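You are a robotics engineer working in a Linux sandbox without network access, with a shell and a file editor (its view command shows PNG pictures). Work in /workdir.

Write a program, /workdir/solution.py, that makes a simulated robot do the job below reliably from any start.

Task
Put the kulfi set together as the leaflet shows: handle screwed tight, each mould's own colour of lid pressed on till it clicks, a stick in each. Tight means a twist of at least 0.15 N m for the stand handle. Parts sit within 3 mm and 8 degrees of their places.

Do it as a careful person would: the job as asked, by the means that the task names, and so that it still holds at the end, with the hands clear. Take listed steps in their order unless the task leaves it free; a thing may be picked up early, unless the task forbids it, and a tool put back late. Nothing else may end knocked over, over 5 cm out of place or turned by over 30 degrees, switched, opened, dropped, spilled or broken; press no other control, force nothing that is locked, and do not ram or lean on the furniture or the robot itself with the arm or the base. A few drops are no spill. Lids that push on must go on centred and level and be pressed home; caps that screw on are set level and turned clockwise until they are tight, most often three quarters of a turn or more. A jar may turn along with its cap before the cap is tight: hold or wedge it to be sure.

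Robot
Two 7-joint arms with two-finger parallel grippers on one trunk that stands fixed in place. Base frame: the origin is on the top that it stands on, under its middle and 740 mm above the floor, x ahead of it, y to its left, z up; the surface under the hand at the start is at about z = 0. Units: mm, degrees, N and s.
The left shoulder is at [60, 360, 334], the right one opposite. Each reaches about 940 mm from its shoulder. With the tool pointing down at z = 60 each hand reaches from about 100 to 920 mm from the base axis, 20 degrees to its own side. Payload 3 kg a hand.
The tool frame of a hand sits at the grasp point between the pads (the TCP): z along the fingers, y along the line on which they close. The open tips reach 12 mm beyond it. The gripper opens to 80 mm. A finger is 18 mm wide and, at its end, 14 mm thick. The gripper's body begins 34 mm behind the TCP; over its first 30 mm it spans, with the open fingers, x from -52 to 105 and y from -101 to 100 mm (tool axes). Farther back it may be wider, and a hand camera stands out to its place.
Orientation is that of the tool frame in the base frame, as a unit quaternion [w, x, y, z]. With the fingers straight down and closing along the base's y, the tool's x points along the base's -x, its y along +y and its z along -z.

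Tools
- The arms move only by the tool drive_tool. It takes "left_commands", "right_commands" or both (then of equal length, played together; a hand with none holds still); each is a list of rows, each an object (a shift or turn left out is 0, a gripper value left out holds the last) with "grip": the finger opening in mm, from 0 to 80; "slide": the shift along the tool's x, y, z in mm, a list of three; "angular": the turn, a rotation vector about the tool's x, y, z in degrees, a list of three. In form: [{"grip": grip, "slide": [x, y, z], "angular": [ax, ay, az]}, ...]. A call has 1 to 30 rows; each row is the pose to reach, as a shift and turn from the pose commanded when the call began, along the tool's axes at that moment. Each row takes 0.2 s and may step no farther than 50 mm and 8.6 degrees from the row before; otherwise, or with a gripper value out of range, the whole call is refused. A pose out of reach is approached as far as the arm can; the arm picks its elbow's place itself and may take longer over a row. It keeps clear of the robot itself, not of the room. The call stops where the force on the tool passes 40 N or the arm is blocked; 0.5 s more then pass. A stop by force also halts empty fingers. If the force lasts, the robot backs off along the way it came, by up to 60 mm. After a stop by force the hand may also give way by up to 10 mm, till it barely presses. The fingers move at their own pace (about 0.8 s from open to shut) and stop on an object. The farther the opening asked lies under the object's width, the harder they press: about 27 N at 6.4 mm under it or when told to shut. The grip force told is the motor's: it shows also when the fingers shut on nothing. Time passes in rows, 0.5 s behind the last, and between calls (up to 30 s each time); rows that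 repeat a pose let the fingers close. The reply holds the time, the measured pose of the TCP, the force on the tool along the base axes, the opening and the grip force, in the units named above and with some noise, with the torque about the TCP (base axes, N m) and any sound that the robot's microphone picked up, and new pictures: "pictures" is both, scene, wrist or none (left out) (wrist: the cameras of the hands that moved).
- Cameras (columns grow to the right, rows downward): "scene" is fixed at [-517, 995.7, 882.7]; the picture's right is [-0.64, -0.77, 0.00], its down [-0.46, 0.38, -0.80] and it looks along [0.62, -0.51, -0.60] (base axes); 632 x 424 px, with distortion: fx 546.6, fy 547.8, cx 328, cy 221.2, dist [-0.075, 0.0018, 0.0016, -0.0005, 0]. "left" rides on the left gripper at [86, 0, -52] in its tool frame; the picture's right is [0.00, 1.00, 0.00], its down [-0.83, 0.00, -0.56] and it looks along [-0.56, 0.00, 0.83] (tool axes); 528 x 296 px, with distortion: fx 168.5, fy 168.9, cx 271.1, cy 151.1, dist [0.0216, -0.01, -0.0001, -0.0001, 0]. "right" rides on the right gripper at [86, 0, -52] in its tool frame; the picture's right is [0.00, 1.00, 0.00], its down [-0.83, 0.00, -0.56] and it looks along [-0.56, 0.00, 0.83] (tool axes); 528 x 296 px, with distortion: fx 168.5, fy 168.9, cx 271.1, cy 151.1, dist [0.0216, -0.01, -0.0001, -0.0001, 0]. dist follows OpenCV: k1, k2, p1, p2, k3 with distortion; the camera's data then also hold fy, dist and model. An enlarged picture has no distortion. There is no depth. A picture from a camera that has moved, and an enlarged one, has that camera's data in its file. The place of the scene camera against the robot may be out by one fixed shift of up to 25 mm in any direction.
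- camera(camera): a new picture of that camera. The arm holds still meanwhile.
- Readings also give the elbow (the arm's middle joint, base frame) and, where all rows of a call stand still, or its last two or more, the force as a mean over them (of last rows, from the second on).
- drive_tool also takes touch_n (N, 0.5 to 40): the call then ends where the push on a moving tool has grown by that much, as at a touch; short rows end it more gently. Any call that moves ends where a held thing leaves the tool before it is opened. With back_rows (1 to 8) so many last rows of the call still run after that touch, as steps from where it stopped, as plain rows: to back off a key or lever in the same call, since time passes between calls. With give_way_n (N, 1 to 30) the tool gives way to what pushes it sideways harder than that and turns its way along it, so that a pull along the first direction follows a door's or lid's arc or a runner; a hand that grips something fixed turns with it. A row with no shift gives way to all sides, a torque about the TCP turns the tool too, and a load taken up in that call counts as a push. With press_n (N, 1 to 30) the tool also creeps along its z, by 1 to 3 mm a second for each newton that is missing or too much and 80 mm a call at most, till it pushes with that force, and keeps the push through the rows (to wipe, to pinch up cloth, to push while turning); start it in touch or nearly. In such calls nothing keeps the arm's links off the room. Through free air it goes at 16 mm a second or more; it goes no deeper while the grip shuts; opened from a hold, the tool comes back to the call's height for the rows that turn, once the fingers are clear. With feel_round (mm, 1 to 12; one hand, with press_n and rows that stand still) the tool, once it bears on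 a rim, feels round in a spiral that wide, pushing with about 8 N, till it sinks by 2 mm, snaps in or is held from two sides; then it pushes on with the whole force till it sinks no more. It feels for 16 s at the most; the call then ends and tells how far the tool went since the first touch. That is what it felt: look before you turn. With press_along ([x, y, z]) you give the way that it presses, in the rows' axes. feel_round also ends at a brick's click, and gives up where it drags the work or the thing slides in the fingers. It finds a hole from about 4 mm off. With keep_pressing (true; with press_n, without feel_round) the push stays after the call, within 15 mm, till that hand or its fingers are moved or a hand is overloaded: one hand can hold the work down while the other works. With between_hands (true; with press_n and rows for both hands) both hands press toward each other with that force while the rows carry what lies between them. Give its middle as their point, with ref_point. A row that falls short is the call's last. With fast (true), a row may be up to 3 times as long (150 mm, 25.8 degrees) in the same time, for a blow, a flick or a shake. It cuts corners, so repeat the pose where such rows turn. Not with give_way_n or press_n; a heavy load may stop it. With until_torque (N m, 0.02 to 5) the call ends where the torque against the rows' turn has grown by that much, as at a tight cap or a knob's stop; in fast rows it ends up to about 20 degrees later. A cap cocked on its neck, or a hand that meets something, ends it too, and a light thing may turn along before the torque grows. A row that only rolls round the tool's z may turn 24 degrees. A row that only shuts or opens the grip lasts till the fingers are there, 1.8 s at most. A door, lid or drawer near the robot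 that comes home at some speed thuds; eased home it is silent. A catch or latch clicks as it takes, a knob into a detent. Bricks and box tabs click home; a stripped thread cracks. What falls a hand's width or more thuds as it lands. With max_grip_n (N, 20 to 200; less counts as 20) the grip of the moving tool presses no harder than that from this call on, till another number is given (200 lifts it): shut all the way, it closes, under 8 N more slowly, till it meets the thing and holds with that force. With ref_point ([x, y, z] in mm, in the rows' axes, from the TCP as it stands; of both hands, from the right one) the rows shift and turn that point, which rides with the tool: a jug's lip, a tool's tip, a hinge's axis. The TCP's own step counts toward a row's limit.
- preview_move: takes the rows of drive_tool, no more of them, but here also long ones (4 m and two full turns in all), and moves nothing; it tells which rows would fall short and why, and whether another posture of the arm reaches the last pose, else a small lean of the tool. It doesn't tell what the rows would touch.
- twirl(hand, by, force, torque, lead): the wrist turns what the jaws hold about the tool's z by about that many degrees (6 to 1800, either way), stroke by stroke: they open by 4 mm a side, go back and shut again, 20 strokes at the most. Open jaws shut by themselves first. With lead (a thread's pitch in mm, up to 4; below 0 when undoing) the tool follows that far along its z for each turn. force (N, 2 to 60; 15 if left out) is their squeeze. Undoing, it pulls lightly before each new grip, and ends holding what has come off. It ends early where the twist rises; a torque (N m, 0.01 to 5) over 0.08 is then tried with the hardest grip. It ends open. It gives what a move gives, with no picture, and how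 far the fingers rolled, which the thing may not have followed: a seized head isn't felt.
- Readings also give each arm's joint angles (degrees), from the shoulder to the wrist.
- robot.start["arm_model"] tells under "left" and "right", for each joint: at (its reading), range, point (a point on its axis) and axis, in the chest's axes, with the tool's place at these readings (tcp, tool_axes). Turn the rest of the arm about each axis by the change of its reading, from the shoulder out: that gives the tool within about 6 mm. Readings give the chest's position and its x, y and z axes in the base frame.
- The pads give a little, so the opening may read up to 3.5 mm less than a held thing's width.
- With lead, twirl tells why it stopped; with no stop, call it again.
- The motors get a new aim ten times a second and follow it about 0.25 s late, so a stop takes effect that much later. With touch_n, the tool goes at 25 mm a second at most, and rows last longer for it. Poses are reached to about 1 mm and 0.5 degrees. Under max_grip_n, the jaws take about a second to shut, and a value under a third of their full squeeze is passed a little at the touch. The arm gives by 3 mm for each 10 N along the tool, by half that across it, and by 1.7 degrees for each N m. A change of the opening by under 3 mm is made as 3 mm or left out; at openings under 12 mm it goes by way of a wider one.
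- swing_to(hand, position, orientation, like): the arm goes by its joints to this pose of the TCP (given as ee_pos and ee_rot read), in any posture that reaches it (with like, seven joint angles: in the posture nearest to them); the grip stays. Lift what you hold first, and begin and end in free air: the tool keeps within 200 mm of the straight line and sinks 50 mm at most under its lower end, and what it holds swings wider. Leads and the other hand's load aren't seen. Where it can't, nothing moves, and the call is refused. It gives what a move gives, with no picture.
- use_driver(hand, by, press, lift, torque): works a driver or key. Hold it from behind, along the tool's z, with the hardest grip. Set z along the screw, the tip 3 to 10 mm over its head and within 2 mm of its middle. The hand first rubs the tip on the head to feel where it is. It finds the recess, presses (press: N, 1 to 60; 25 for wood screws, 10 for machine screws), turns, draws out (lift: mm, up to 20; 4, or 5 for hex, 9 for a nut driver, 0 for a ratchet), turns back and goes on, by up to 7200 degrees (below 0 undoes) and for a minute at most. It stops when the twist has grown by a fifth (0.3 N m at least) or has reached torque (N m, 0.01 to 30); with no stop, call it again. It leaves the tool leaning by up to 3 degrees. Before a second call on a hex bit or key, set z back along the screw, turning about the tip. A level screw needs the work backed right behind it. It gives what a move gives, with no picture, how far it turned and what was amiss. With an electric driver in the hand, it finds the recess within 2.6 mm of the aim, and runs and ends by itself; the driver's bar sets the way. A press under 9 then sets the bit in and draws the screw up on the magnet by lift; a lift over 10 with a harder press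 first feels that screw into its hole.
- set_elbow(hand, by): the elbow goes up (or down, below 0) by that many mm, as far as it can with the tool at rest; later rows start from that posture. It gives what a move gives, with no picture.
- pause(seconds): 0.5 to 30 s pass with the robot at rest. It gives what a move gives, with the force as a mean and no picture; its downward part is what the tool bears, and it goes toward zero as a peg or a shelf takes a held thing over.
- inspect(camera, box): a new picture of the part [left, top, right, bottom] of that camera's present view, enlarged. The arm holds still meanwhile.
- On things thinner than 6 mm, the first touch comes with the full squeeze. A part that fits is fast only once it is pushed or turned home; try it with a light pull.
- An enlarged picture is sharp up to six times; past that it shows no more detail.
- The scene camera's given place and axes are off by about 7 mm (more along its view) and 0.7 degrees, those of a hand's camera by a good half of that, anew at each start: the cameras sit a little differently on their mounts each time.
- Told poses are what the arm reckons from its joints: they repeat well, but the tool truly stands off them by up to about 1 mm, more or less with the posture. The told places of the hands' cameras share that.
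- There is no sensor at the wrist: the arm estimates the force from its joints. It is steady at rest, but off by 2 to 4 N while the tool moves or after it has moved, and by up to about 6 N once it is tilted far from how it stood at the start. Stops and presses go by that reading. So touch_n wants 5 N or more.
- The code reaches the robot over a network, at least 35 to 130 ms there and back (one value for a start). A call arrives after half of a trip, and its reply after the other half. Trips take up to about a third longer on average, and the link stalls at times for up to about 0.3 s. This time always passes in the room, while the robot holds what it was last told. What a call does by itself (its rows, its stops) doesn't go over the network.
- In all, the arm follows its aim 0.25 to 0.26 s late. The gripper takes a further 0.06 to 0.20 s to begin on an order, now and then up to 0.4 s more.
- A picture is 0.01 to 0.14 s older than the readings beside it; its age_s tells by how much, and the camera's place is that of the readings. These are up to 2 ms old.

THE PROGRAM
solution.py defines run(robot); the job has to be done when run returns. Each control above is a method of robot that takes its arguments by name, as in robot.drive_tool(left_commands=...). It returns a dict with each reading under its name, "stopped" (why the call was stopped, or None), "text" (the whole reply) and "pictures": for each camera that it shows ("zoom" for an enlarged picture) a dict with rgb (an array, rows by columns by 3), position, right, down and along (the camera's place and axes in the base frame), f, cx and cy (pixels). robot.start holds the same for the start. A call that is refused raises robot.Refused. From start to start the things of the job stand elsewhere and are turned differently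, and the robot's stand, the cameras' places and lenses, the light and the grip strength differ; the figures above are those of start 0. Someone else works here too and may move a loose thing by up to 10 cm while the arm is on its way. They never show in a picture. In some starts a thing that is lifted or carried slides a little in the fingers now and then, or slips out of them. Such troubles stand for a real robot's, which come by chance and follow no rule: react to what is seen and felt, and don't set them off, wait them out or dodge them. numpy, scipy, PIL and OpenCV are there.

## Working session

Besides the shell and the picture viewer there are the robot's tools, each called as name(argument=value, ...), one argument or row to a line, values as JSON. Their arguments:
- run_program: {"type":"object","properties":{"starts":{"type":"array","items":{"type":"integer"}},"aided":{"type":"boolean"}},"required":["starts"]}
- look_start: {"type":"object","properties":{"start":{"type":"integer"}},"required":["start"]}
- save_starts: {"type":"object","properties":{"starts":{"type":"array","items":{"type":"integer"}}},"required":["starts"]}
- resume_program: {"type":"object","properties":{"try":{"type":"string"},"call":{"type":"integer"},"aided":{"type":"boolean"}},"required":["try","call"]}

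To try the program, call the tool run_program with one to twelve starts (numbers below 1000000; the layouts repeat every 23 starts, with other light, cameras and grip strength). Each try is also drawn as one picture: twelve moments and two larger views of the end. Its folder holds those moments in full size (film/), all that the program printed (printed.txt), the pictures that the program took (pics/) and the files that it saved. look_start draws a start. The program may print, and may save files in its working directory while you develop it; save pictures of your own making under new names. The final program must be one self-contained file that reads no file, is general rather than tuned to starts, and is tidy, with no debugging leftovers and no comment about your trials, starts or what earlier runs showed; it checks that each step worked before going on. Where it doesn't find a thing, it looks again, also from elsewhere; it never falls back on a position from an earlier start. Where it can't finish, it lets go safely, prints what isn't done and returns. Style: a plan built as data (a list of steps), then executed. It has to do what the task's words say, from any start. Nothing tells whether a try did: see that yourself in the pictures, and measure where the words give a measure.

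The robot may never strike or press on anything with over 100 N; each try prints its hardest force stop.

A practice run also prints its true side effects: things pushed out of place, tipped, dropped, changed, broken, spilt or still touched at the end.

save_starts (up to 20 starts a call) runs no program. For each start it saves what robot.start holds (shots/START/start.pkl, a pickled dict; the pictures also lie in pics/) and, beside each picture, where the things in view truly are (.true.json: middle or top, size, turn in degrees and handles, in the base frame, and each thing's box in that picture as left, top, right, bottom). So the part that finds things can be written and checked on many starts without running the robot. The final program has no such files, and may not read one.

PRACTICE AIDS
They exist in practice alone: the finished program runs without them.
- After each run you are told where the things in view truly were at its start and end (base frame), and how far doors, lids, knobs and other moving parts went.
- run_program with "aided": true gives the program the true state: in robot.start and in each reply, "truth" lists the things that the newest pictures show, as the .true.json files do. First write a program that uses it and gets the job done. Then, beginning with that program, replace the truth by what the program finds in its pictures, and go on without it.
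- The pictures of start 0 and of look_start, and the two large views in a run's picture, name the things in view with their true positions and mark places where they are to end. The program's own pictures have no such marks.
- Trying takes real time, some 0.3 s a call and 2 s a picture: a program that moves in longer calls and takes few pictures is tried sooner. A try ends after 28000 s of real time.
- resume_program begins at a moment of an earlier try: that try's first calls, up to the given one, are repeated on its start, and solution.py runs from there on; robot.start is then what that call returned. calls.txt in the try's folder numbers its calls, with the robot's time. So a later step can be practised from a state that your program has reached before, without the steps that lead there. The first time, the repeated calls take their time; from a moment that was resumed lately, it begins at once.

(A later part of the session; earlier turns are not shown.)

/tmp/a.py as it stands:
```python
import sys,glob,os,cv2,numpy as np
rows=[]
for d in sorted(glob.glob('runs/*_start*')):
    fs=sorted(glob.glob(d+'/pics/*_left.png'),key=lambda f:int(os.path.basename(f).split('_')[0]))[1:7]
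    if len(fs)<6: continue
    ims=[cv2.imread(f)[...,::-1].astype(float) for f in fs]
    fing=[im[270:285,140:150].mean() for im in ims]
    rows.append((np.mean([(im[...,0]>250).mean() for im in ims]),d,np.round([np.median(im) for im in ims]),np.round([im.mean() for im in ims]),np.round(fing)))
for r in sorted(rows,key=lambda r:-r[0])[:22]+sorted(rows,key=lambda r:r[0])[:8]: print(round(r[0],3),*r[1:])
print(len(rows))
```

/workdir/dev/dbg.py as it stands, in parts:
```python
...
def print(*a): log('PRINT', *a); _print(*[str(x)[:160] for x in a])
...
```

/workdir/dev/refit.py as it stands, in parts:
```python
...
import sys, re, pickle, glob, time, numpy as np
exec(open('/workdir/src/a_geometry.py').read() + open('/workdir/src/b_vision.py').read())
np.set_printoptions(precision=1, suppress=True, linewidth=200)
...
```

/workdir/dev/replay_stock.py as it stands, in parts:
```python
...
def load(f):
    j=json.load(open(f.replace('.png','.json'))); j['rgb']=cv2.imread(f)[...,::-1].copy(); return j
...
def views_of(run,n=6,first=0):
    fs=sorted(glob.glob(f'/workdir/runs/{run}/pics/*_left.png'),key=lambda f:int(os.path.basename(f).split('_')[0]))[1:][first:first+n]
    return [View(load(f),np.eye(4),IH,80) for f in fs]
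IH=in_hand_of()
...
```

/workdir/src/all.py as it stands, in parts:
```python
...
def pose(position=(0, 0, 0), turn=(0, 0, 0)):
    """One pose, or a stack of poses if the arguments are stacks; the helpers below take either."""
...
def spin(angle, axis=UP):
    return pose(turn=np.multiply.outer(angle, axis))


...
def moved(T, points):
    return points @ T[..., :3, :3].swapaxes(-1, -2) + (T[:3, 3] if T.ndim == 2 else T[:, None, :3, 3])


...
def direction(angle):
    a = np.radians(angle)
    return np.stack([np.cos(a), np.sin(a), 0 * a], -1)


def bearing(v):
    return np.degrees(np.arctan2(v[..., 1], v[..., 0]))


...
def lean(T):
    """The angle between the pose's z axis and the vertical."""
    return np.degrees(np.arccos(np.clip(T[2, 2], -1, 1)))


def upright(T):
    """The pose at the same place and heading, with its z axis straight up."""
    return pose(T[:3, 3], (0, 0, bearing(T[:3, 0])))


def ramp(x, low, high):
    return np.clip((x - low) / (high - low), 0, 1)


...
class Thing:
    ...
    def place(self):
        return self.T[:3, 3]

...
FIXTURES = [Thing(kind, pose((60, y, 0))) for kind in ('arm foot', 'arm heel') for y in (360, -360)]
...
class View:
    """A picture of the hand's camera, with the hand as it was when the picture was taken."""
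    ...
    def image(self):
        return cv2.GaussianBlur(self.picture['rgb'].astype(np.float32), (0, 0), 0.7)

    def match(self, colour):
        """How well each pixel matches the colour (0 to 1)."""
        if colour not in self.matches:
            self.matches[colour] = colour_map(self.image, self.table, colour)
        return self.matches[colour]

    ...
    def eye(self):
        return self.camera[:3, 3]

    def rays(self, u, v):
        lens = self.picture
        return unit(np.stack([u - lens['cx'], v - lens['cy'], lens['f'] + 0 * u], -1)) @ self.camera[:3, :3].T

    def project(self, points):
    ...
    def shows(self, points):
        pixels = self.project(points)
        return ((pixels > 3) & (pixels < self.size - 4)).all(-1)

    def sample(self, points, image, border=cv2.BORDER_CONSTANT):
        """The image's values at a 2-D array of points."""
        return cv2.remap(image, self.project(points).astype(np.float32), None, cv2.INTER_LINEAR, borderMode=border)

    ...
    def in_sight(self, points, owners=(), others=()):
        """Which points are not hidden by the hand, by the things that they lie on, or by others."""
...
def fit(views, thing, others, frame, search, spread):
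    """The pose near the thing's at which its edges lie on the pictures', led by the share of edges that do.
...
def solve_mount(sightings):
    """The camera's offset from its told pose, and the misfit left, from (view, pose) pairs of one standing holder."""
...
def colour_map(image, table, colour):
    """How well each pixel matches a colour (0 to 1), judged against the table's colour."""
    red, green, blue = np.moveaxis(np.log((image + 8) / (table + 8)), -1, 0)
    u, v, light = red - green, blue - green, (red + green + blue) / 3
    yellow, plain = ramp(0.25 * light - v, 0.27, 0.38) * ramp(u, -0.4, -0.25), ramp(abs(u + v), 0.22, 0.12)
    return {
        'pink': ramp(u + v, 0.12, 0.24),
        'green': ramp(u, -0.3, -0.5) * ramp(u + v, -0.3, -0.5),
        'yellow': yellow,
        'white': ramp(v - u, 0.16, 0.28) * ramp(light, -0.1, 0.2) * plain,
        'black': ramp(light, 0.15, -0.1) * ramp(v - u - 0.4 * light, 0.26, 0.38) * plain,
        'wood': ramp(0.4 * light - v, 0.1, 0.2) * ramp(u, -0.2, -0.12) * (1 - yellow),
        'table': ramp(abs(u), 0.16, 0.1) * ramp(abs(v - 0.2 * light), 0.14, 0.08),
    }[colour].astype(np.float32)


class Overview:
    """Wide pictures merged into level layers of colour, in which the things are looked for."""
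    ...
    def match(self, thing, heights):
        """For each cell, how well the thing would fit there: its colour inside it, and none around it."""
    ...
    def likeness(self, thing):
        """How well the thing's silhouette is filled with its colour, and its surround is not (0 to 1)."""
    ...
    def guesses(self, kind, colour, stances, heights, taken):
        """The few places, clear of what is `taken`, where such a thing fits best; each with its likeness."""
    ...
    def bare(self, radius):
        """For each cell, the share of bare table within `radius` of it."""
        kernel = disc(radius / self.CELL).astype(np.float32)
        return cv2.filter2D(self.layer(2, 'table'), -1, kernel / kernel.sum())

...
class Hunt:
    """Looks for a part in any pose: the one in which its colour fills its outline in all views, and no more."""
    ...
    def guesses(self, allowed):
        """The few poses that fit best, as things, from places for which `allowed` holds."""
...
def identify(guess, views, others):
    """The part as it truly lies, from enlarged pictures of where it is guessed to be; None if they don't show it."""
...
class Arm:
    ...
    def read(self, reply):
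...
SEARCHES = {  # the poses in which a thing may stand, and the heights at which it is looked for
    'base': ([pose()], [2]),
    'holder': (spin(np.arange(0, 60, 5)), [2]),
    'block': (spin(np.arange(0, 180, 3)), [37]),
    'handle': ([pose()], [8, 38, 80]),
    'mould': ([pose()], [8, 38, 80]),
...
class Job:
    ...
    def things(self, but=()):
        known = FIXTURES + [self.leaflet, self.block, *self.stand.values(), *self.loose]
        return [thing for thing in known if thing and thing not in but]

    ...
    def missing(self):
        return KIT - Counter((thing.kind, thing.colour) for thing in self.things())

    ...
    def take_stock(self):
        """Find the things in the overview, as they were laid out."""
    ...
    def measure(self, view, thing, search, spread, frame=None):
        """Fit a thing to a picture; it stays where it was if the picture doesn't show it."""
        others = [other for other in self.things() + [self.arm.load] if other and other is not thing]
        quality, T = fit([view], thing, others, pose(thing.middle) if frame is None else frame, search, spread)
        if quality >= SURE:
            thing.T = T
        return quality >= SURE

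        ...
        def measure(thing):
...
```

save_starts(
  starts=[200,201,202,203,204,205,206,207,208,209,210,211,212,213,214,215,216,217,218,219],
)

```text
shots/200: start.pkl, pics/000_scene.true.json, pics/000_right.true.json, pics/000_left.true.json
shots/201: start.pkl, pics/000_scene.true.json, pics/000_right.true.json, pics/000_left.true.json
shots/202: start.pkl, pics/000_scene.true.json, pics/000_right.true.json, pics/000_left.true.json
shots/203: start.pkl, pics/000_scene.true.json, pics/000_right.true.json, pics/000_left.true.json
shots/204: start.pkl, pics/000_scene.true.json, pics/000_right.true.json, pics/000_left.true.json
shots/205: start.pkl, pics/000_scene.true.json, pics/000_right.true.json, pics/000_left.true.json
shots/206: start.pkl, pics/000_scene.true.json, pics/000_right.true.json, pics/000_left.true.json
shots/207: start.pkl, pics/000_scene.true.json, pics/000_right.true.json, pics/000_left.true.json
shots/208: start.pkl, pics/000_scene.true.json, pics/000_right.true.json, pics/000_left.true.json
shots/209: start.pkl, pics/000_scene.true.json, pics/000_right.true.json, pics/000_left.true.json
shots/210: start.pkl, pics/000_scene.true.json, pics/000_right.true.json, pics/000_left.true.json
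shots/211: start.pkl, pics/000_scene.true.json, pics/000_right.true.json, pics/000_left.true.json
shots/212: start.pkl, pics/000_scene.true.json, pics/000_right.true.json, pics/000_left.true.json
shots/213: start.pkl, pics/000_scene.true.json, pics/000_right.true.json, pics/000_left.true.json
shots/214: start.pkl, pics/000_scene.true.json, pics/000_right.true.json, pics/000_left.true.json
shots/215: start.pkl, pics/000_scene.true.json, pics/000_right.true.json, pics/000_left.true.json
shots/216: start.pkl, pics/000_scene.true.json, pics/000_right.true.json, pics/000_left.true.json
shots/217: start.pkl, pics/000_scene.true.json, pics/000_right.true.json, pics/000_left.true.json
shots/218: start.pkl, pics/000_scene.true.json, pics/000_right.true.json, pics/000_left.true.json
shots/219: start.pkl, pics/000_scene.true.json, pics/000_right.true.json, pics/000_left.true.json
```

```bash
cd /workdir; cat > /tmp/b.py <<'EOF'
import sys,glob,os,cv2,numpy as np,pickle
rows={}
for d in sorted(glob.glob('runs/*_start*')):
    s=int(d.split('start')[1])
    if os.path.exists(d+'/pics/000_right.png') and os.path.exists(d+'/pics/000_scene.png'):
        rows.setdefault(s,[cv2.imread(d+f'/pics/000_{c}.png') for c in ('left','right','scene')])
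for d in glob.glob('shots/*'):
    p=pickle.load(open(d+'/start.pkl','rb'))['pictures']; rows[int(d.split('/')[1])]=[p[c]['rgb'][...,::-1] for c in ('left','right','scene')]
L=sorted((round(float(r[0].mean())),s,round(float(r[1].mean())),round(float(r[2].mean()))) for s,r in rows.items())
print(len(L)); print(L[:10]); print(L[-14:])
for k in (2,3): print(sorted((l[k],l[1]) for l in L)[:5],sorted((l[k],l[1]) for l in L)[-6:])
EOF
python3 /tmp/b.py
```

```text
129
[(72, 97, 86, 119), (75, 204, 108, 113), (76, 18, 98, 95), (77, 82, 92, 113), (78, 30, 97, 115), (79, 123, 94, 112), (79, 205, 92, 107), (80, 2, 85, 92), (80, 8, 105, 116), (81, 66, 86, 120)]
[(110, 14, 100, 96), (110, 32, 116, 111), (110, 38, 84, 128), (110, 79, 97, 105), (111, 100, 102, 110), (111, 2024, 91, 127), (112, 9, 110, 110), (112, 43, 104, 124), (112, 57, 112, 94), (112, 95, 143, 110), (112, 96, 93, 92), (115, 1001, 126, 95), (122, 45, 111, 139), (166, 102, 107, 101)]
[(81, 101), (82, 10), (83, 107), (84, 38), (85, 2)] [(118, 29), (119, 99), (121, 42), (123, 55), (126, 1001), (143, 95)]
[(77, 84), (82, 68), (92, 2), (92, 96), (93, 25)] [(133, 11), (134, 19), (139, 45), (140, 210), (141, 29), (151, 54)]
```

```bash
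cd /workdir; cat > dev/replay99.py <<'EOF'
import sys; sys.path.insert(0,'/workdir/dev')
from replay_stock import *
from sf import overlay,montage
def setup(run):
    vs=views_of(run,6); ov=Overview(vs)
    job=Job.__new__(Job); job.overview=ov; job.leaflet=job.block=None; job.stand={}; job.loose=[]
    job.arm=type('A',(),{'load':None})(); job.take_stock()
    holder=next(t for t in job.loose if t.kind=='holder'); S=[]
    zs=sorted(glob.glob(f'/workdir/runs/{run}/pics/*_zoom.png'),key=lambda f:int(os.path.basename(f).split('_')[0]))[:5]
    for f in zs:
        v=View(load(f),np.eye(4),IH,80,ov.table); assert job.measure(v,holder,(13,13,3,0,0,4),(9,9,5,1,1,4)); S.append((v,holder.T)); holder.T=upright(holder.T)
    mount,mis=solve_mount(S); return mount,ov.table
def aim(views):
    pts=[]
    for v in views:
        d=v.rays(*(v.size/2)[:,None])[0]; pts.append(v.eye+210*d)
    return np.mean(pts,0)
if __name__=='__main__':
    run='045_start99'; mount,table=setup(run)
    V=lambda k,kind='zoom':View(load(f'/workdir/runs/{run}/pics/{k:03d}_{kind}.png'),mount,IH,80,table)
    f0=M.fit
    def f(views,t,*a):
        q,T=f0(views,t,*a); print(f'     trial lean {lean(t.T):.0f} mid {t.middle} -> q {q:.2f} lean {lean(T):.0f} mid',Thing(t.kind,T).middle); return q,T
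    M.fit=f
    for wide,ks in (((325,328,331,334,337,340),(344,347,350)),((368,372,375,378,381,386),(389,392,395))):
        ov=Overview([V(k,'left') for k in wide]); views=[V(k) for k in ks]
        print('eyes',[v.eye for v in views])
        gs=Hunt('mould','pink',ov.views,FIXTURES).guesses(lambda p:norm(p-(289,360,43),axis=1)<100)
        print('guesses',[(g.middle,round(lean(g.T))) for g in gs])
        r=identify(gs[0],views,FIXTURES); print('->',r.middle,lean(r.T))
        r=identify(Thing('mould',pose((289,360,0)),'pink'),views,FIXTURES); print('->',r.middle,lean(r.T))
EOF
python3 dev/replay99.py; cat runs/045_start98/printed.txt; ls runs/045_start98/pics | grep png | tr '\n' ' '
```

```text
eyes [array([296.6, 362.3, 250.3]), array([296.9, 356.7, 250.7]), array([294.9, 354.4, 251.1])]
guesses [(array([293.1, 361.7,  48.3]), 168)]
     trial lean 168 mid [293.1 361.7  48.3] -> q 0.23 lean 168 mid [293.9 359.4  48. ]
     trial lean 177 mid [290.8 359.1 104.1] -> q 0.49 lean 174 mid [291.8 360.4 104.1]
     trial lean 3 mid [290.8 359.1 104.1] -> q 0.10 lean 7 mid [289.7 357.5 102.9]
-> [291.8 360.4 104.1] 174.475967557995
     trial lean 0 mid [289.  360.   42.5] -> q 0.88 lean 1 mid [289.5 360.   42.9]
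     trial lean 178 mid [290.7 359.7 108.5] -> q 0.54 lean 178 mid [289.5 359.5 107.9]
     trial lean 2 mid [290.7 359.7 108.5] -> q 0.10 lean 4 mid [288.5 362.7 106.2]
-> [289.5 360.   42.5] 0.0
eyes [array([296.9, 361.2, 256.6]), array([296.8, 355.5, 256.2]), array([295.9, 354.4, 256.8])]
guesses [(array([292.1, 358.5,  47.3]), 171)]
     trial lean 171 mid [292.1 358.5  47.3] -> q 0.34 lean 172 mid [290.2 356.5  49.2]
     trial lean 177 mid [291.3 359.2 107.2] -> q 0.47 lean 176 mid [291.9 361.1 101.5]
     trial lean 3 mid [291.3 359.2 107.2] -> q 0.12 lean 7 mid [294.9 358.6 104.7]
-> [291.9 361.1 101.5] 176.17816950793454
     trial lean 0 mid [289.  360.   42.5] -> q 0.80 lean 1 mid [289.5 360.1  42.9]
     trial lean 177 mid [290.9 358.9 109.1] -> q 0.52 lean 179 mid [291.3 360.9 106.1]
     trial lean 3 mid [290.9 358.9 109.1] -> q 0.13 lean 4 mid [287.7 357.8 107.6]
     trial lean 177 mid [292.2 360.   93.1] -> q 0.71 lean 179 mid [292.5 360.3  89.4]
     trial lean 3 mid [292.2 360.   93.1] -> q 0.17 lean 8 mid [290.6 360.   92.1]
-> [289.5 360.1  42.5] 0.0
stand a yellow mould in seat 6: the arm stopped: stopped in row 17 (left hand): the held thing left the tool; the commanded pose is now the measured one
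stand a yellow mould in seat 6: the yellow mould is not where it was
stand a yellow mould in seat 6: the fingers missed the yellow mould
The kulfi set is put together.
000_left.png 000_right.png 000_scene.png 007_left.png 011_left.png 014_left.png 018_left.png 021_left.png 025_left.png 030_zoom.png 033_zoom.png 037_zoom.png 040_zoom.png 044_zoom.png 048_zoom.png 053_zoom.png 067_zoom.png 070_zoom.png 075_zoom.png 085_zoom.png 097_zoom.png 100_zoom.png 105_zoom.png 118_zoom.png 122_zoom.png 130_zoom.png 141_zoom.png 151_zoom.png 152_zoom.png 167_zoom.png 180_zoom.png 192_zoom.png 205_zoom.png 218_zoom.png 231_zoom.png 242_zoom.png 252_zoom.png 256_zoom.png 265_zoom.png 266_zoom.png 273_zoom.png 278_zoom.png 287_zoom.png 288_zoom.png 294_zoom.png 299_zoom.png 308_zoom.png 309_zoom.png 315_zoom.png 321_zoom.png 329_zoom.png 330_zoom.png 337_zoom.png 342_zoom.png 351_zoom.png 352_zoom.png 359_zoom.png 366_zoom.png 383_left.png 386_left.png 389_left.png 393_left.png 396_left.png 400_left.png 403_zoom.png 406_zoom.png 409_zoom.png 412_zoom.png 417_zoom.png 424_left.png 427_left.png 430_left.png 433_left.png 436_left.png 440_left.png 444_zoom.png 447_zoom.png 450_zoom.png 453_zoom.png 457_zoom.png 468_left.png 472_left.png 475_left.png 478_left.png 481_left.png 485_left.png 488_zoom.png 491_zoom.png 494_zoom.png 498_zoom.png 502_zoom.png 510_zoom.png 511_zoom.png 517_zoom.png 524_zoom.png 533_zoom.png 534_zoom.png 545_zoom.png 555_zoom.png 556_zoom.png 568_zoom.png 576_zoom.png 577_zoom.png 590_zoom.png 596_zoom.png 607_zoom.png 617_zoom.png 618_zoom.png 629_zoom.png 638_zoom.png 639_zoom.png 651_zoom.png 660_zoom.png 661_zoom.png 671_zoom.png 680_zoom.png 687_zoom.png 691_zoom.png 699_zoom.png 707_zoom.png 711_zoom.png 719_zoom.png 726_zoom.png 730_zoom.png 739_zoom.png 745_zoom.png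 749_zoom.png 757_zoom.png 763_zoom.png 768_zoom.png 776_zoom.png 783_zoom.png 
```

```bash
cd /workdir; python3 - <<'EOF'
import cv2,numpy as np,json,glob,os
for run in ('045_start99','045_start96'):
    fs=sorted(glob.glob(f'runs/{run}/pics/*_zoom.png'),key=lambda f:int(os.path.basename(f).split('_')[0]))[:40]
    print([int(cv2.imread(f).mean()) for f in fs])
EOF
```

```text
[96, 90, 103, 94, 97, 106, 109, 91, 98, 92, 103, 100, 96, 53, 52, 55, 90, 98, 94, 94, 89, 89, 90, 89, 96, 94, 49, 79, 95, 93, 56, 88, 84, 70, 54, 98, 97, 85, 66, 75]
[109, 102, 100, 118, 122, 107, 113, 118, 123, 111, 117, 111, 107, 109, 99, 75, 75, 72, 83, 104, 87, 100, 92, 101, 89, 97, 95, 97, 93, 68, 100, 100, 94, 78, 101, 99, 107, 88, 94, 74]
```

```bash
cd /workdir; cat > dev/stockset.py <<'EOF'
import sys; sys.path.insert(0,'/workdir/dev')
from replay_stock import *
def stock(views):
    ov=Overview(views); job=Job.__new__(Job); job.overview=ov; job.leaflet=job.block=None; job.stand={}; job.loose=[]
    job.take_stock(); return job
def runs():
    seen={}
    for d in sorted(glob.glob('/workdir/runs/*_start*')):
        r=os.path.basename(d); n,s=r.split('_start')
        if int(n)>=32 and len(glob.glob(d+'/pics/*_left.png'))>=7 and os.path.exists(d+'/pics/000_right.png'): seen.setdefault(int(s),r)
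    return seen
if __name__=='__main__':
    R=runs(); print(len(R))
    for s,r in list(R.items())[::7]:
        job=stock(views_of(r,6)); out={}
        for t in job.things():
            if t.kind in('block','lid'):
                P=moved(t.T,np.array([[(x,y,38) for x in (-85,-34,0,34,85)] for y in (-17,17)],float)) if t.kind=='block' else moved(t.T,(14*direction(np.arange(0,360,45))+(0,0,13))[None])
                for v in job.overview.views:
                    if v.shows(P).all() and v.in_sight(P.reshape(-1,3)).all():
                        c=np.median(v.sample(P,v.image).reshape(-1,3),0)
                        if c.max()<245:
                            l=np.log((c+8)/(v.table+8)); out.setdefault(t.colour,[]).append((l[0]-l[1],l[2]-l[1],l.mean()))
        print(r,job.overview.table,dict(job.missing()),{k:np.median(v,0).round(2).tolist() for k,v in out.items()})
EOF
time python3 dev/stockset.py
```

```text
90
032_start23 [105.4  86.7  69.2] {} {'wood': [-0.029999999329447746, -0.07999999821186066, 0.46000000834465027], 'yellow': [-0.05000000074505806, -0.5699999928474426, 0.4399999976158142], 'pink': [0.15000000596046448, 0.3499999940395355, 0.5799999833106995], 'green': [-0.7099999785423279, -0.30000001192092896, -0.20999999344348907]}
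033_start28 [109.3  83.2  60.2] {} {'wood': [-0.029999999329447746, -0.07000000029802322, 0.5299999713897705], 'yellow': [-0.05999999865889549, -0.6700000166893005, 0.41999998688697815], 'pink': [0.18000000715255737, 0.3700000047683716, 0.6000000238418579], 'green': [-0.8700000047683716, -0.3499999940395355, -0.2199999988079071]}
034_start37 [100.3  81.8  62.6] {} {'wood': [-0.019999999552965164, -0.07999999821186066, 0.5899999737739563], 'pink': [0.17000000178813934, 0.4000000059604645, 0.7099999785423279], 'green': [-0.8700000047683716, -0.33000001311302185, 0.03999999910593033], 'yellow': [-0.07999999821186066, -0.5299999713897705, 0.6600000262260437]}
034_start44 [103.4  84.2  64.8] {} {'wood': [0.0, -0.09000000357627869, 0.49000000953674316], 'yellow': [-0.05000000074505806, -0.6399999856948853, 0.49000000953674316], 'pink': [0.1599999964237213, 0.36000001430511475, 0.7300000190734863], 'green': [-0.8500000238418579, -0.33000001311302185, -0.07999999821186066]}
035_start49 [114.7  93.7  73.2] {} {'wood': [-0.03999999910593033, -0.05999999865889549, 0.44999998807907104], 'pink': [0.15000000596046448, 0.3799999952316284, 0.6600000262260437], 'yellow': [-0.07999999821186066, -0.75, 0.41999998688697815], 'green': [-0.7900000214576721, -0.28999999165534973, -0.019999999552965164]}
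037_start51 [91.3 76.2 64.1] {} {'wood': [-0.0, -0.07999999821186066, 0.49000000953674316], 'pink': [0.1899999976158142, 0.3799999952316284, 0.6899999976158142], 'yellow': [-0.03999999910593033, -0.699999988079071, 0.5199999809265137], 'green': [-0.8700000047683716, -0.36000001430511475, -0.10999999940395355]}
037_start83 [106.8  83.9  63.1] {} {'wood': [-0.029999999329447746, -0.09000000357627869, 0.5299999713897705], 'yellow': [-0.07999999821186066, -0.5600000023841858, 0.5400000214576721], 'green': [-0.8700000047683716, -0.3400000035762787, -0.07000000029802322], 'pink': [0.1599999964237213, 0.38999998569488525, 0.6600000262260437]}
038_start66 [86.7 66.  49.7] {} {'wood': [-0.019999999552965164, -0.07999999821186066, 0.47999998927116394], 'green': [-0.7799999713897705, -0.3199999928474426, -0.17000000178813934], 'yellow': [-0.03999999910593033, -0.6899999976158142, 0.3799999952316284], 'pink': [0.17000000178813934, 0.3700000047683716, 0.5099999904632568]}
039_start72 [102.7  83.9  64.9] {} {'wood': [-0.05000000074505806, -0.05999999865889549, 0.4399999976158142], 'yellow': [-0.05999999865889549, -0.6399999856948853, 0.4000000059604645], 'pink': [0.14000000059604645, 0.3700000047683716, 0.6200000047683716], 'green': [-0.699999988079071, -0.25, 0.019999999552965164]}
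039_start90 [105.5  83.1  58.6] {} {'wood': [-0.03999999910593033, -0.05999999865889549, 0.5400000214576721], 'pink': [0.07999999821186066, 0.3700000047683716, 0.7200000286102295], 'yellow': [-0.10000000149011612, -0.5199999809265137, 0.49000000953674316], 'green': [-0.8700000047683716, -0.3400000035762787, -0.10999999940395355]}
040_start40404 [95.4 76.  58.2] {} {'wood': [-0.009999999776482582, -0.07999999821186066, 0.4300000071525574], 'yellow': [-0.05000000074505806, -0.699999988079071, 0.4399999976158142], 'green': [-0.8700000047683716, -0.3499999940395355, -0.14000000059604645], 'pink': [0.1599999964237213, 0.3799999952316284, 0.6700000166893005]}
042_start7 [104.4  75.3  54.2] {} {'wood': [-0.009999999776482582, -0.05999999865889549, 0.49000000953674316], 'pink': [0.14000000059604645, 0.36000001430511475, 0.6899999976158142], 'yellow': [-0.05000000074505806, -0.5899999737739563, 0.5099999904632568], 'green': [-0.8199999928474426, -0.3199999928474426, -0.029999999329447746]}
045_start94 [98.8 78.5 60.4] {} {'wood': [-0.05000000074505806, -0.019999999552965164, 0.6499999761581421], 'pink': [0.20000000298023224, 0.38999998569488525, 0.7300000190734863], 'yellow': [-0.03999999910593033, -0.7200000286102295, 0.5799999833106995], 'green': [-0.8899999856948853, -0.3400000035762787, -0.07000000029802322]}
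real	0m56.957s
user	0m56.474s
sys	0m2.233s
```

```bash
cd /workdir; cat dev/build; python3 - <<'EOF'
import re
p='src/b_vision.py'; s=open(p).read()
s=s.replace("""ramp(abs(u + v), 0.22, 0.12)
    return {""","""ramp(abs(u + v), 0.22, 0.12)
    warm = np.maximum(ramp(u, -0.2, -0.12), ramp(image[..., 0], 240, 252))  # glare clips the red first
    return {""")
s=s.replace("'wood': ramp(0.4 * light - v, 0.1, 0.2) * ramp(u, -0.2, -0.12) * (1 - yellow),","'wood': ramp(0.4 * light - v, 0.1, 0.2) * warm * (1 - yellow),")
open(p,'w').write(s)
EOF
cat src/[abcd]_*.py > src/all.py; python3 dev/replay_stock.py 045_start102 | grep -v "^base\|^holder"; python3 /tmp/a.py >/dev/null 2>&1
cat > dev/gain.py <<'EOF'
import sys; sys.path.insert(0,'/workdir/dev')
from stockset import *
def gained(views,g):
    return [View({**v.picture,'rgb':np.clip(v.picture['rgb']*g,0,255).astype(np.uint8)},np.eye(4),IH,80) for v in views]
if __name__=='__main__':
    R=list(runs().items())[int(sys.argv[1])::int(sys.argv[2])]
    for s,r in R:
        vs=views_of(r,6); m=np.mean([v.picture['rgb'].mean() for v in vs]); ref=stock(vs); line=[]
        for want in map(float,sys.argv[3:]):
            job=stock(gained(vs,want/m))
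            wrong=[str(t) for t in job.things() if t.kind!='stick' and not any(map(t.resembles,ref.things()))]
            line.append((want,[f'{c} {k}' for k,c in job.missing() if k!='stick'],wrong))
        print(r,round(m),dict(ref.missing()),line,flush=True)
EOF
(python3 dev/gain.py 0 12 60 150 180 > /tmp/g0.txt &  python3 dev/gain.py 6 12 60 150 180 > /tmp/g1.txt; wait); cat /tmp/g0.txt /tmp/g1.txt
```

```text
#!/bin/bash
# build final | build [steps] [scenario file]
cd /workdir; cat src/a_geometry.py src/b_vision.py src/c_arm.py src/d_job.py > src/all.py
if [ "$1" = final ]; then cp src/all.py solution.py; else (cat src/all.py; echo "STOP_AFTER = ${1:-99}"; [ -n "$2" ] && cat $2; cat dev/dbg.py) > solution.py; fi
python3 -m py_compile solution.py && wc -l src/all.py
table [177.4 140.7 108.4]
6 missing Counter({('stick', 'wood'): 6, ('block', 'wood'): 1}) leaflet [519.  48.   0.]
block [(np.float32(0.12), array([ -6., 156.])), (np.float32(0.12), array([ 66., 216.])), (np.float32(0.1), array([-21., 135.])), (np.float32(0.11), array([ 84., 234.]))]
table [178.4 141.8 109.3]
12 missing Counter({('stick', 'wood'): 6, ('block', 'wood'): 1}) leaflet [522.  51.   0.]
block [(np.float32(0.19), array([ -9., 153.])), (np.float32(0.2), array([-24., 132.])), (np.float32(0.17), array([-39., 111.])), (np.float32(0.14), array([ 18., 150.])), (np.float32(0.15), array([-54.,  90.])), (np.float32(0.15), array([ 66., 213.])), (np.float32(0.15), array([ 48., 192.]))]
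032_start23 107 {} [(60.0, [], []), (150.0, [], []), (180.0, [], ['pink lid'])]
034_start32 115 {} [(60.0, [], []), (150.0, [], []), (180.0, [], [])]
035_start45 128 {} [(60.0, [], []), (150.0, [], []), (180.0, [], [])]
037_start53 105 {} [(60.0, [], []), (150.0, [], []), (180.0, [], [])]
038_start64 108 {} [(60.0, [], []), (150.0, [], []), (180.0, [], ['pink lid'])]
039_start78 111 {} [(60.0, [], []), (150.0, [], []), (180.0, [], [])]
040_start777777 108 {} [(60.0, [], []), (150.0, [], []), (180.0, [], [])]
045_start94 101 {} [(60.0, [], []), (150.0, [], []), (180.0, ['pink lid'], [])]
033_start27 110 {} [(60.0, [], []), (150.0, [], []), (180.0, [], [])]
034_start41 100 {} [(60.0, [], []), (150.0, [], []), (180.0, [], [])]
035_start61 92 {} [(60.0, [], []), (150.0, [], []), (180.0, [], [])]
037_start83 105 {} [(60.0, [], []), (150.0, [], []), (180.0, [], [])]
039_start100 114 {} [(60.0, [], []), (150.0, [], ['pink lid']), (180.0, [], ['block', 'pink lid'])]
040_start2024 115 {} [(60.0, [], []), (150.0, [], []), (180.0, [], [])]
045_start101 104 {} [(60.0, [], []), (150.0, [], []), (180.0, [], [])]
```

```bash
cd /workdir; cat > /tmp/a.py <<'EOF'
import sys; sys.path.insert(0,'/workdir/dev')
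from replay_stock import *
vs=views_of('045_start102',12); ov=Overview(vs)
a,b=np.array([38,221,0.]),np.array([-62,84,0.]); blk=Thing('block',pose((a+b)/2,(0,0,bearing(b-a))),'wood')
ims=[]
for k in (2,4,5,6,7):
    v=vs[k]
    c=v.project(blk.middle).astype(int); x0=np.clip(c[0]-80,0,528-160); y0=np.clip(c[1]-60,0,296-120)
    crop=lambda im:cv2.resize(im[y0:y0+120,x0:x0+160],None,fx=2.4,fy=2.4,interpolation=cv2.INTER_CUBIC)
    g=lambda m:np.dstack([(m*255).astype(np.uint8)]*3)
    r,gr,bl=np.moveaxis(np.log((v.image+8)/(v.table+8)),-1,0)
    ims.append(np.vstack([crop(v.picture['rgb'][...,::-1]),crop(g(v.match('wood'))),crop(g(ramp(bl-gr,0.25,-0.2))),crop(g(v.free))]))
cv2.imwrite('/workdir/v/a.png',np.hstack(ims))
sc=ov.match(Thing('block',spin(blk.heading),'wood'),[37]); i,j=((blk.place[:2]-(-300,-450))/3).astype(int); print('score',sc[i-3:i+4,j-3:j+4].max(),'bare',ov.bare(150)[i,j],'like',ov.likeness(blk))
for l,g in ov.guesses('block','wood',*SEARCHES['block'],FIXTURES):
    q,T=fit(vs,g,FIXTURES,pose(g.middle),(9,9,0,0,0,4),(9,9,.4,.02,.02,4)); print(round(l,2),g.place,g.heading,round(q,2),T[:3,3])
EOF
python3 /tmp/a.py
```

```text
score 0.34805122 bare 0.41241938 like 0.19099766
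0.19 [ -9. 153.   0.] 53.99999999999999 0.09 [ -9.1 153.3  -0. ]
0.2 [-24. 132.   0.] 53.99999999999999 0.07 [-27.6 127.5   0. ]
0.17 [-39. 111.   0.] 53.99999999999999 0.06 [-48.1 100.7  -0. ]
0.14 [ 18. 150.   0.] 57.0 0.05 [ 11.3 141.1   0. ]
0.15 [-54.  90.   0.] 53.99999999999999 0.06 [-47.   99.2  -0. ]
0.15 [ 66. 213.   0.] 36.0 0.02 [ 60.4 220.    0. ]
0.15 [ 48. 192.   0.] 42.0 0.03 [ 48.  194.4   0. ]
```

View /workdir/v/a.png

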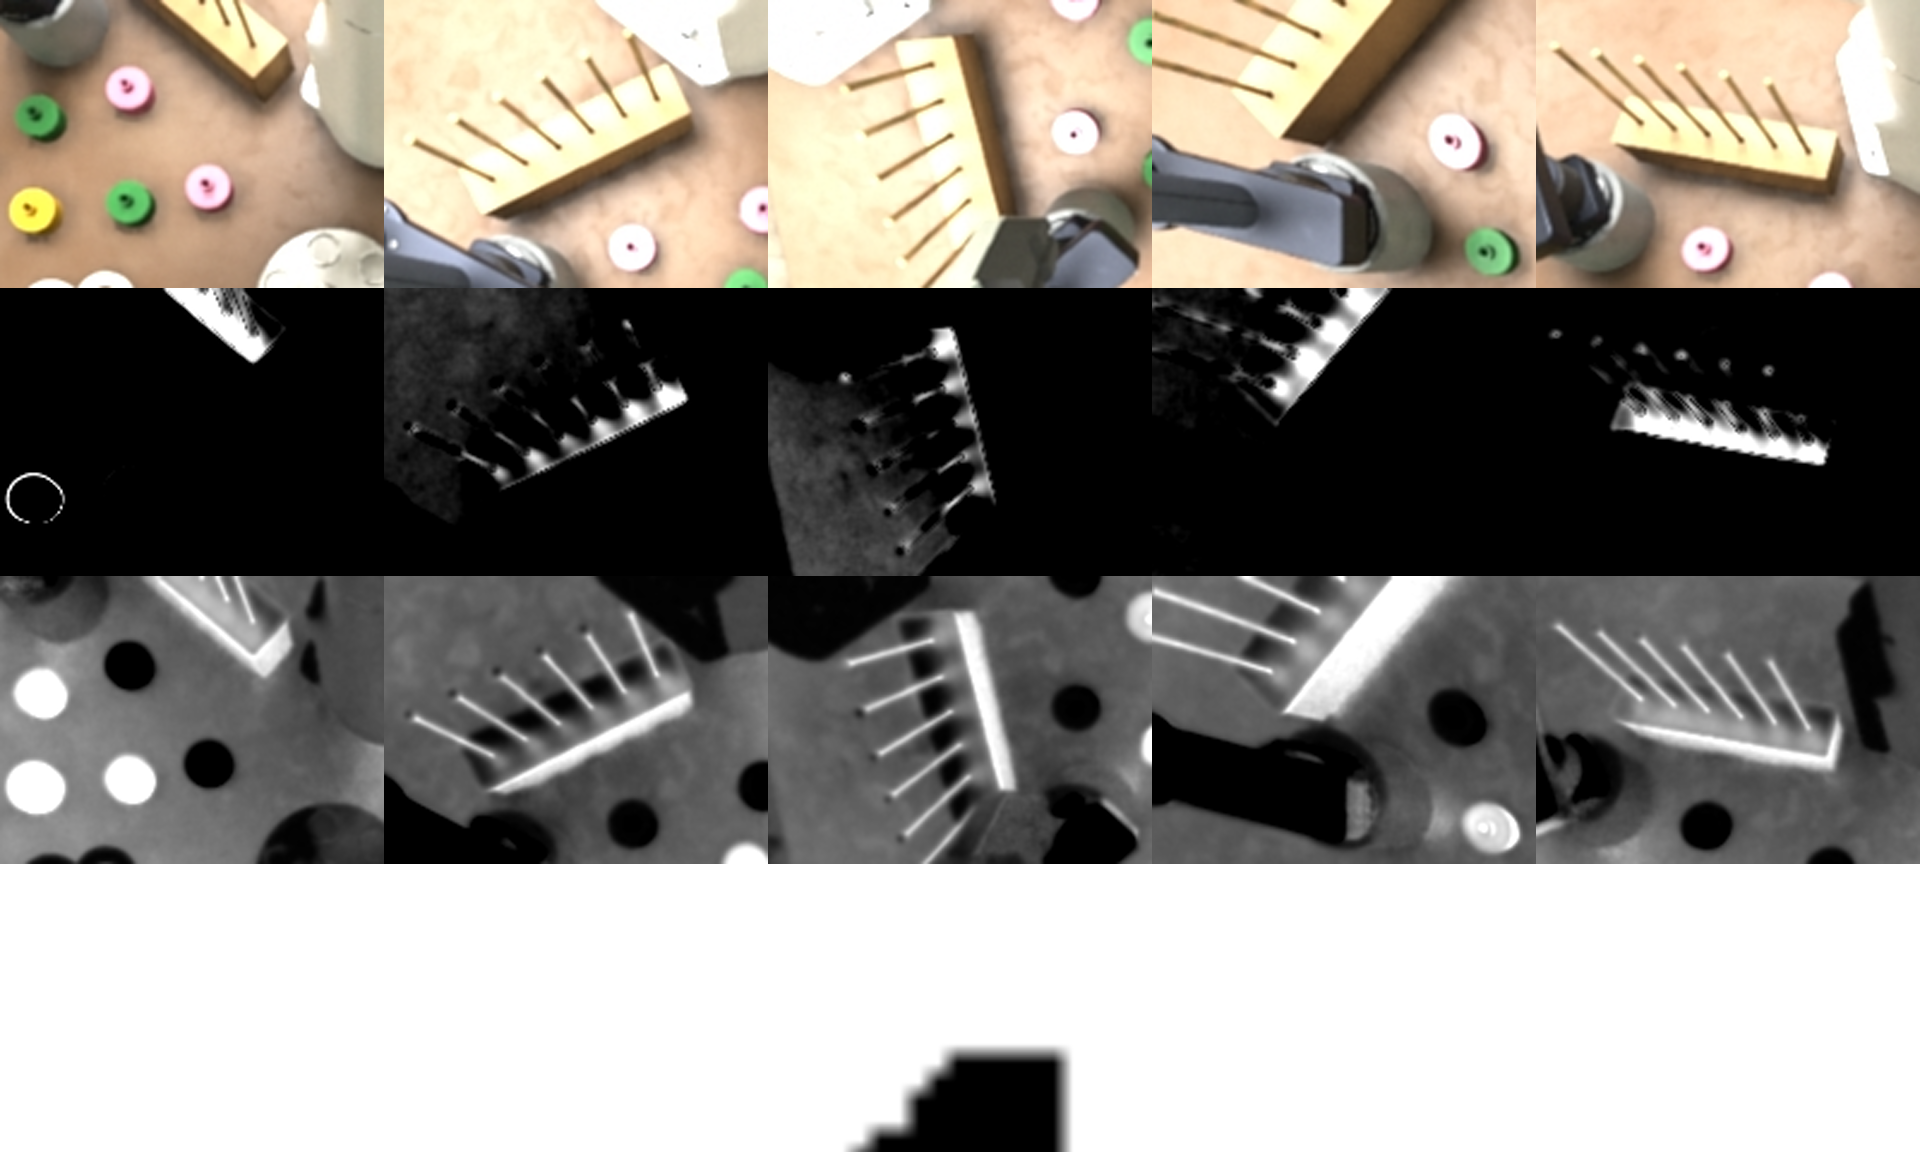

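```bash
cd /workdir; python3 - <<'EOF'
p='src/b_vision.py'; s=open(p).read()
s=s.replace("""    warm = np.maximum(ramp(u, -0.2, -0.12), ramp(image[..., 0], 240, 252))  # glare clips the red first
""","""    red_clipped, green_clipped, blue_clipped = np.moveaxis(ramp(image, 244, 253), -1, 0)
    wood = np.maximum(ramp(0.4 * light - v, 0.1, 0.2), green_clipped * (1 - blue_clipped))
""")
s=s.replace("'wood': ramp(0.4 * light - v, 0.1, 0.2) * warm * (1 - yellow),","'wood': wood * np.maximum(ramp(u, -0.2, -0.12), red_clipped) * (1 - yellow),")
open(p,'w').write(s)
EOF
cat src/[abcd]_*.py > src/all.py; python3 dev/replay_stock.py 045_start102 | grep -v "^base\|^holder"; python3 /tmp/a.py
```

```text
table [177.4 140.7 108.4]
6 missing Counter() leaflet [519.  48.   0.]
block [(np.float32(0.34), array([ -9., 153.])), (np.float32(0.25), array([-24., 132.])), (np.float32(0.22), array([-192., -132.])), (np.float32(0.2), array([-33., 108.])), (np.float32(0.2), array([-168., -123.])), (np.float32(0.18), array([609.,  48.])), (np.float32(0.17), array([660., 102.])), (np.float32(0.19), array([-36., 210.]))]
table [178.4 141.8 109.3]
12 missing Counter() leaflet [522.  51.   0.]
block [(np.float32(0.4), array([ -9., 153.])), (np.float32(0.32), array([-24., 132.])), (np.float32(0.3), array([-39., 111.])), (np.float32(0.25), array([-54.,  90.])), (np.float32(0.22), array([-69.,  69.])), (np.float32(0.24), array([-300.,  219.])), (np.float32(0.21), array([-72., 183.])), (np.float32(0.19), array([-105.,  153.]))]
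score 0.6318082 bare 0.41241938 like 0.3978189
0.4 [ -9. 153.   0.] 53.99999999999999 0.11 [ -9.2 153.3  -0. ]
0.32 [-24. 132.   0.] 53.99999999999999 0.08 [-27.4 127.5  -0. ]
0.3 [-39. 111.   0.] 53.99999999999999 0.04 [-46.2 101.7  -0. ]
0.25 [-54.  90.   0.] 53.99999999999999 0.07 [-46.   98.9  -0. ]
0.22 [-69.  69.   0.] 57.0 0.07 [-65.1  70.8   0. ]
0.24 [-300.  219.    0.] 59.99999999999999 0.01 [-291.4  217.3   -0. ]
0.21 [-72. 183.   0.] 168.0 0.03 [-78.4 187.    0. ]
0.19 [-105.  153.    0.] 126.0 0.02 [-105.2  152.9    0. ]
```

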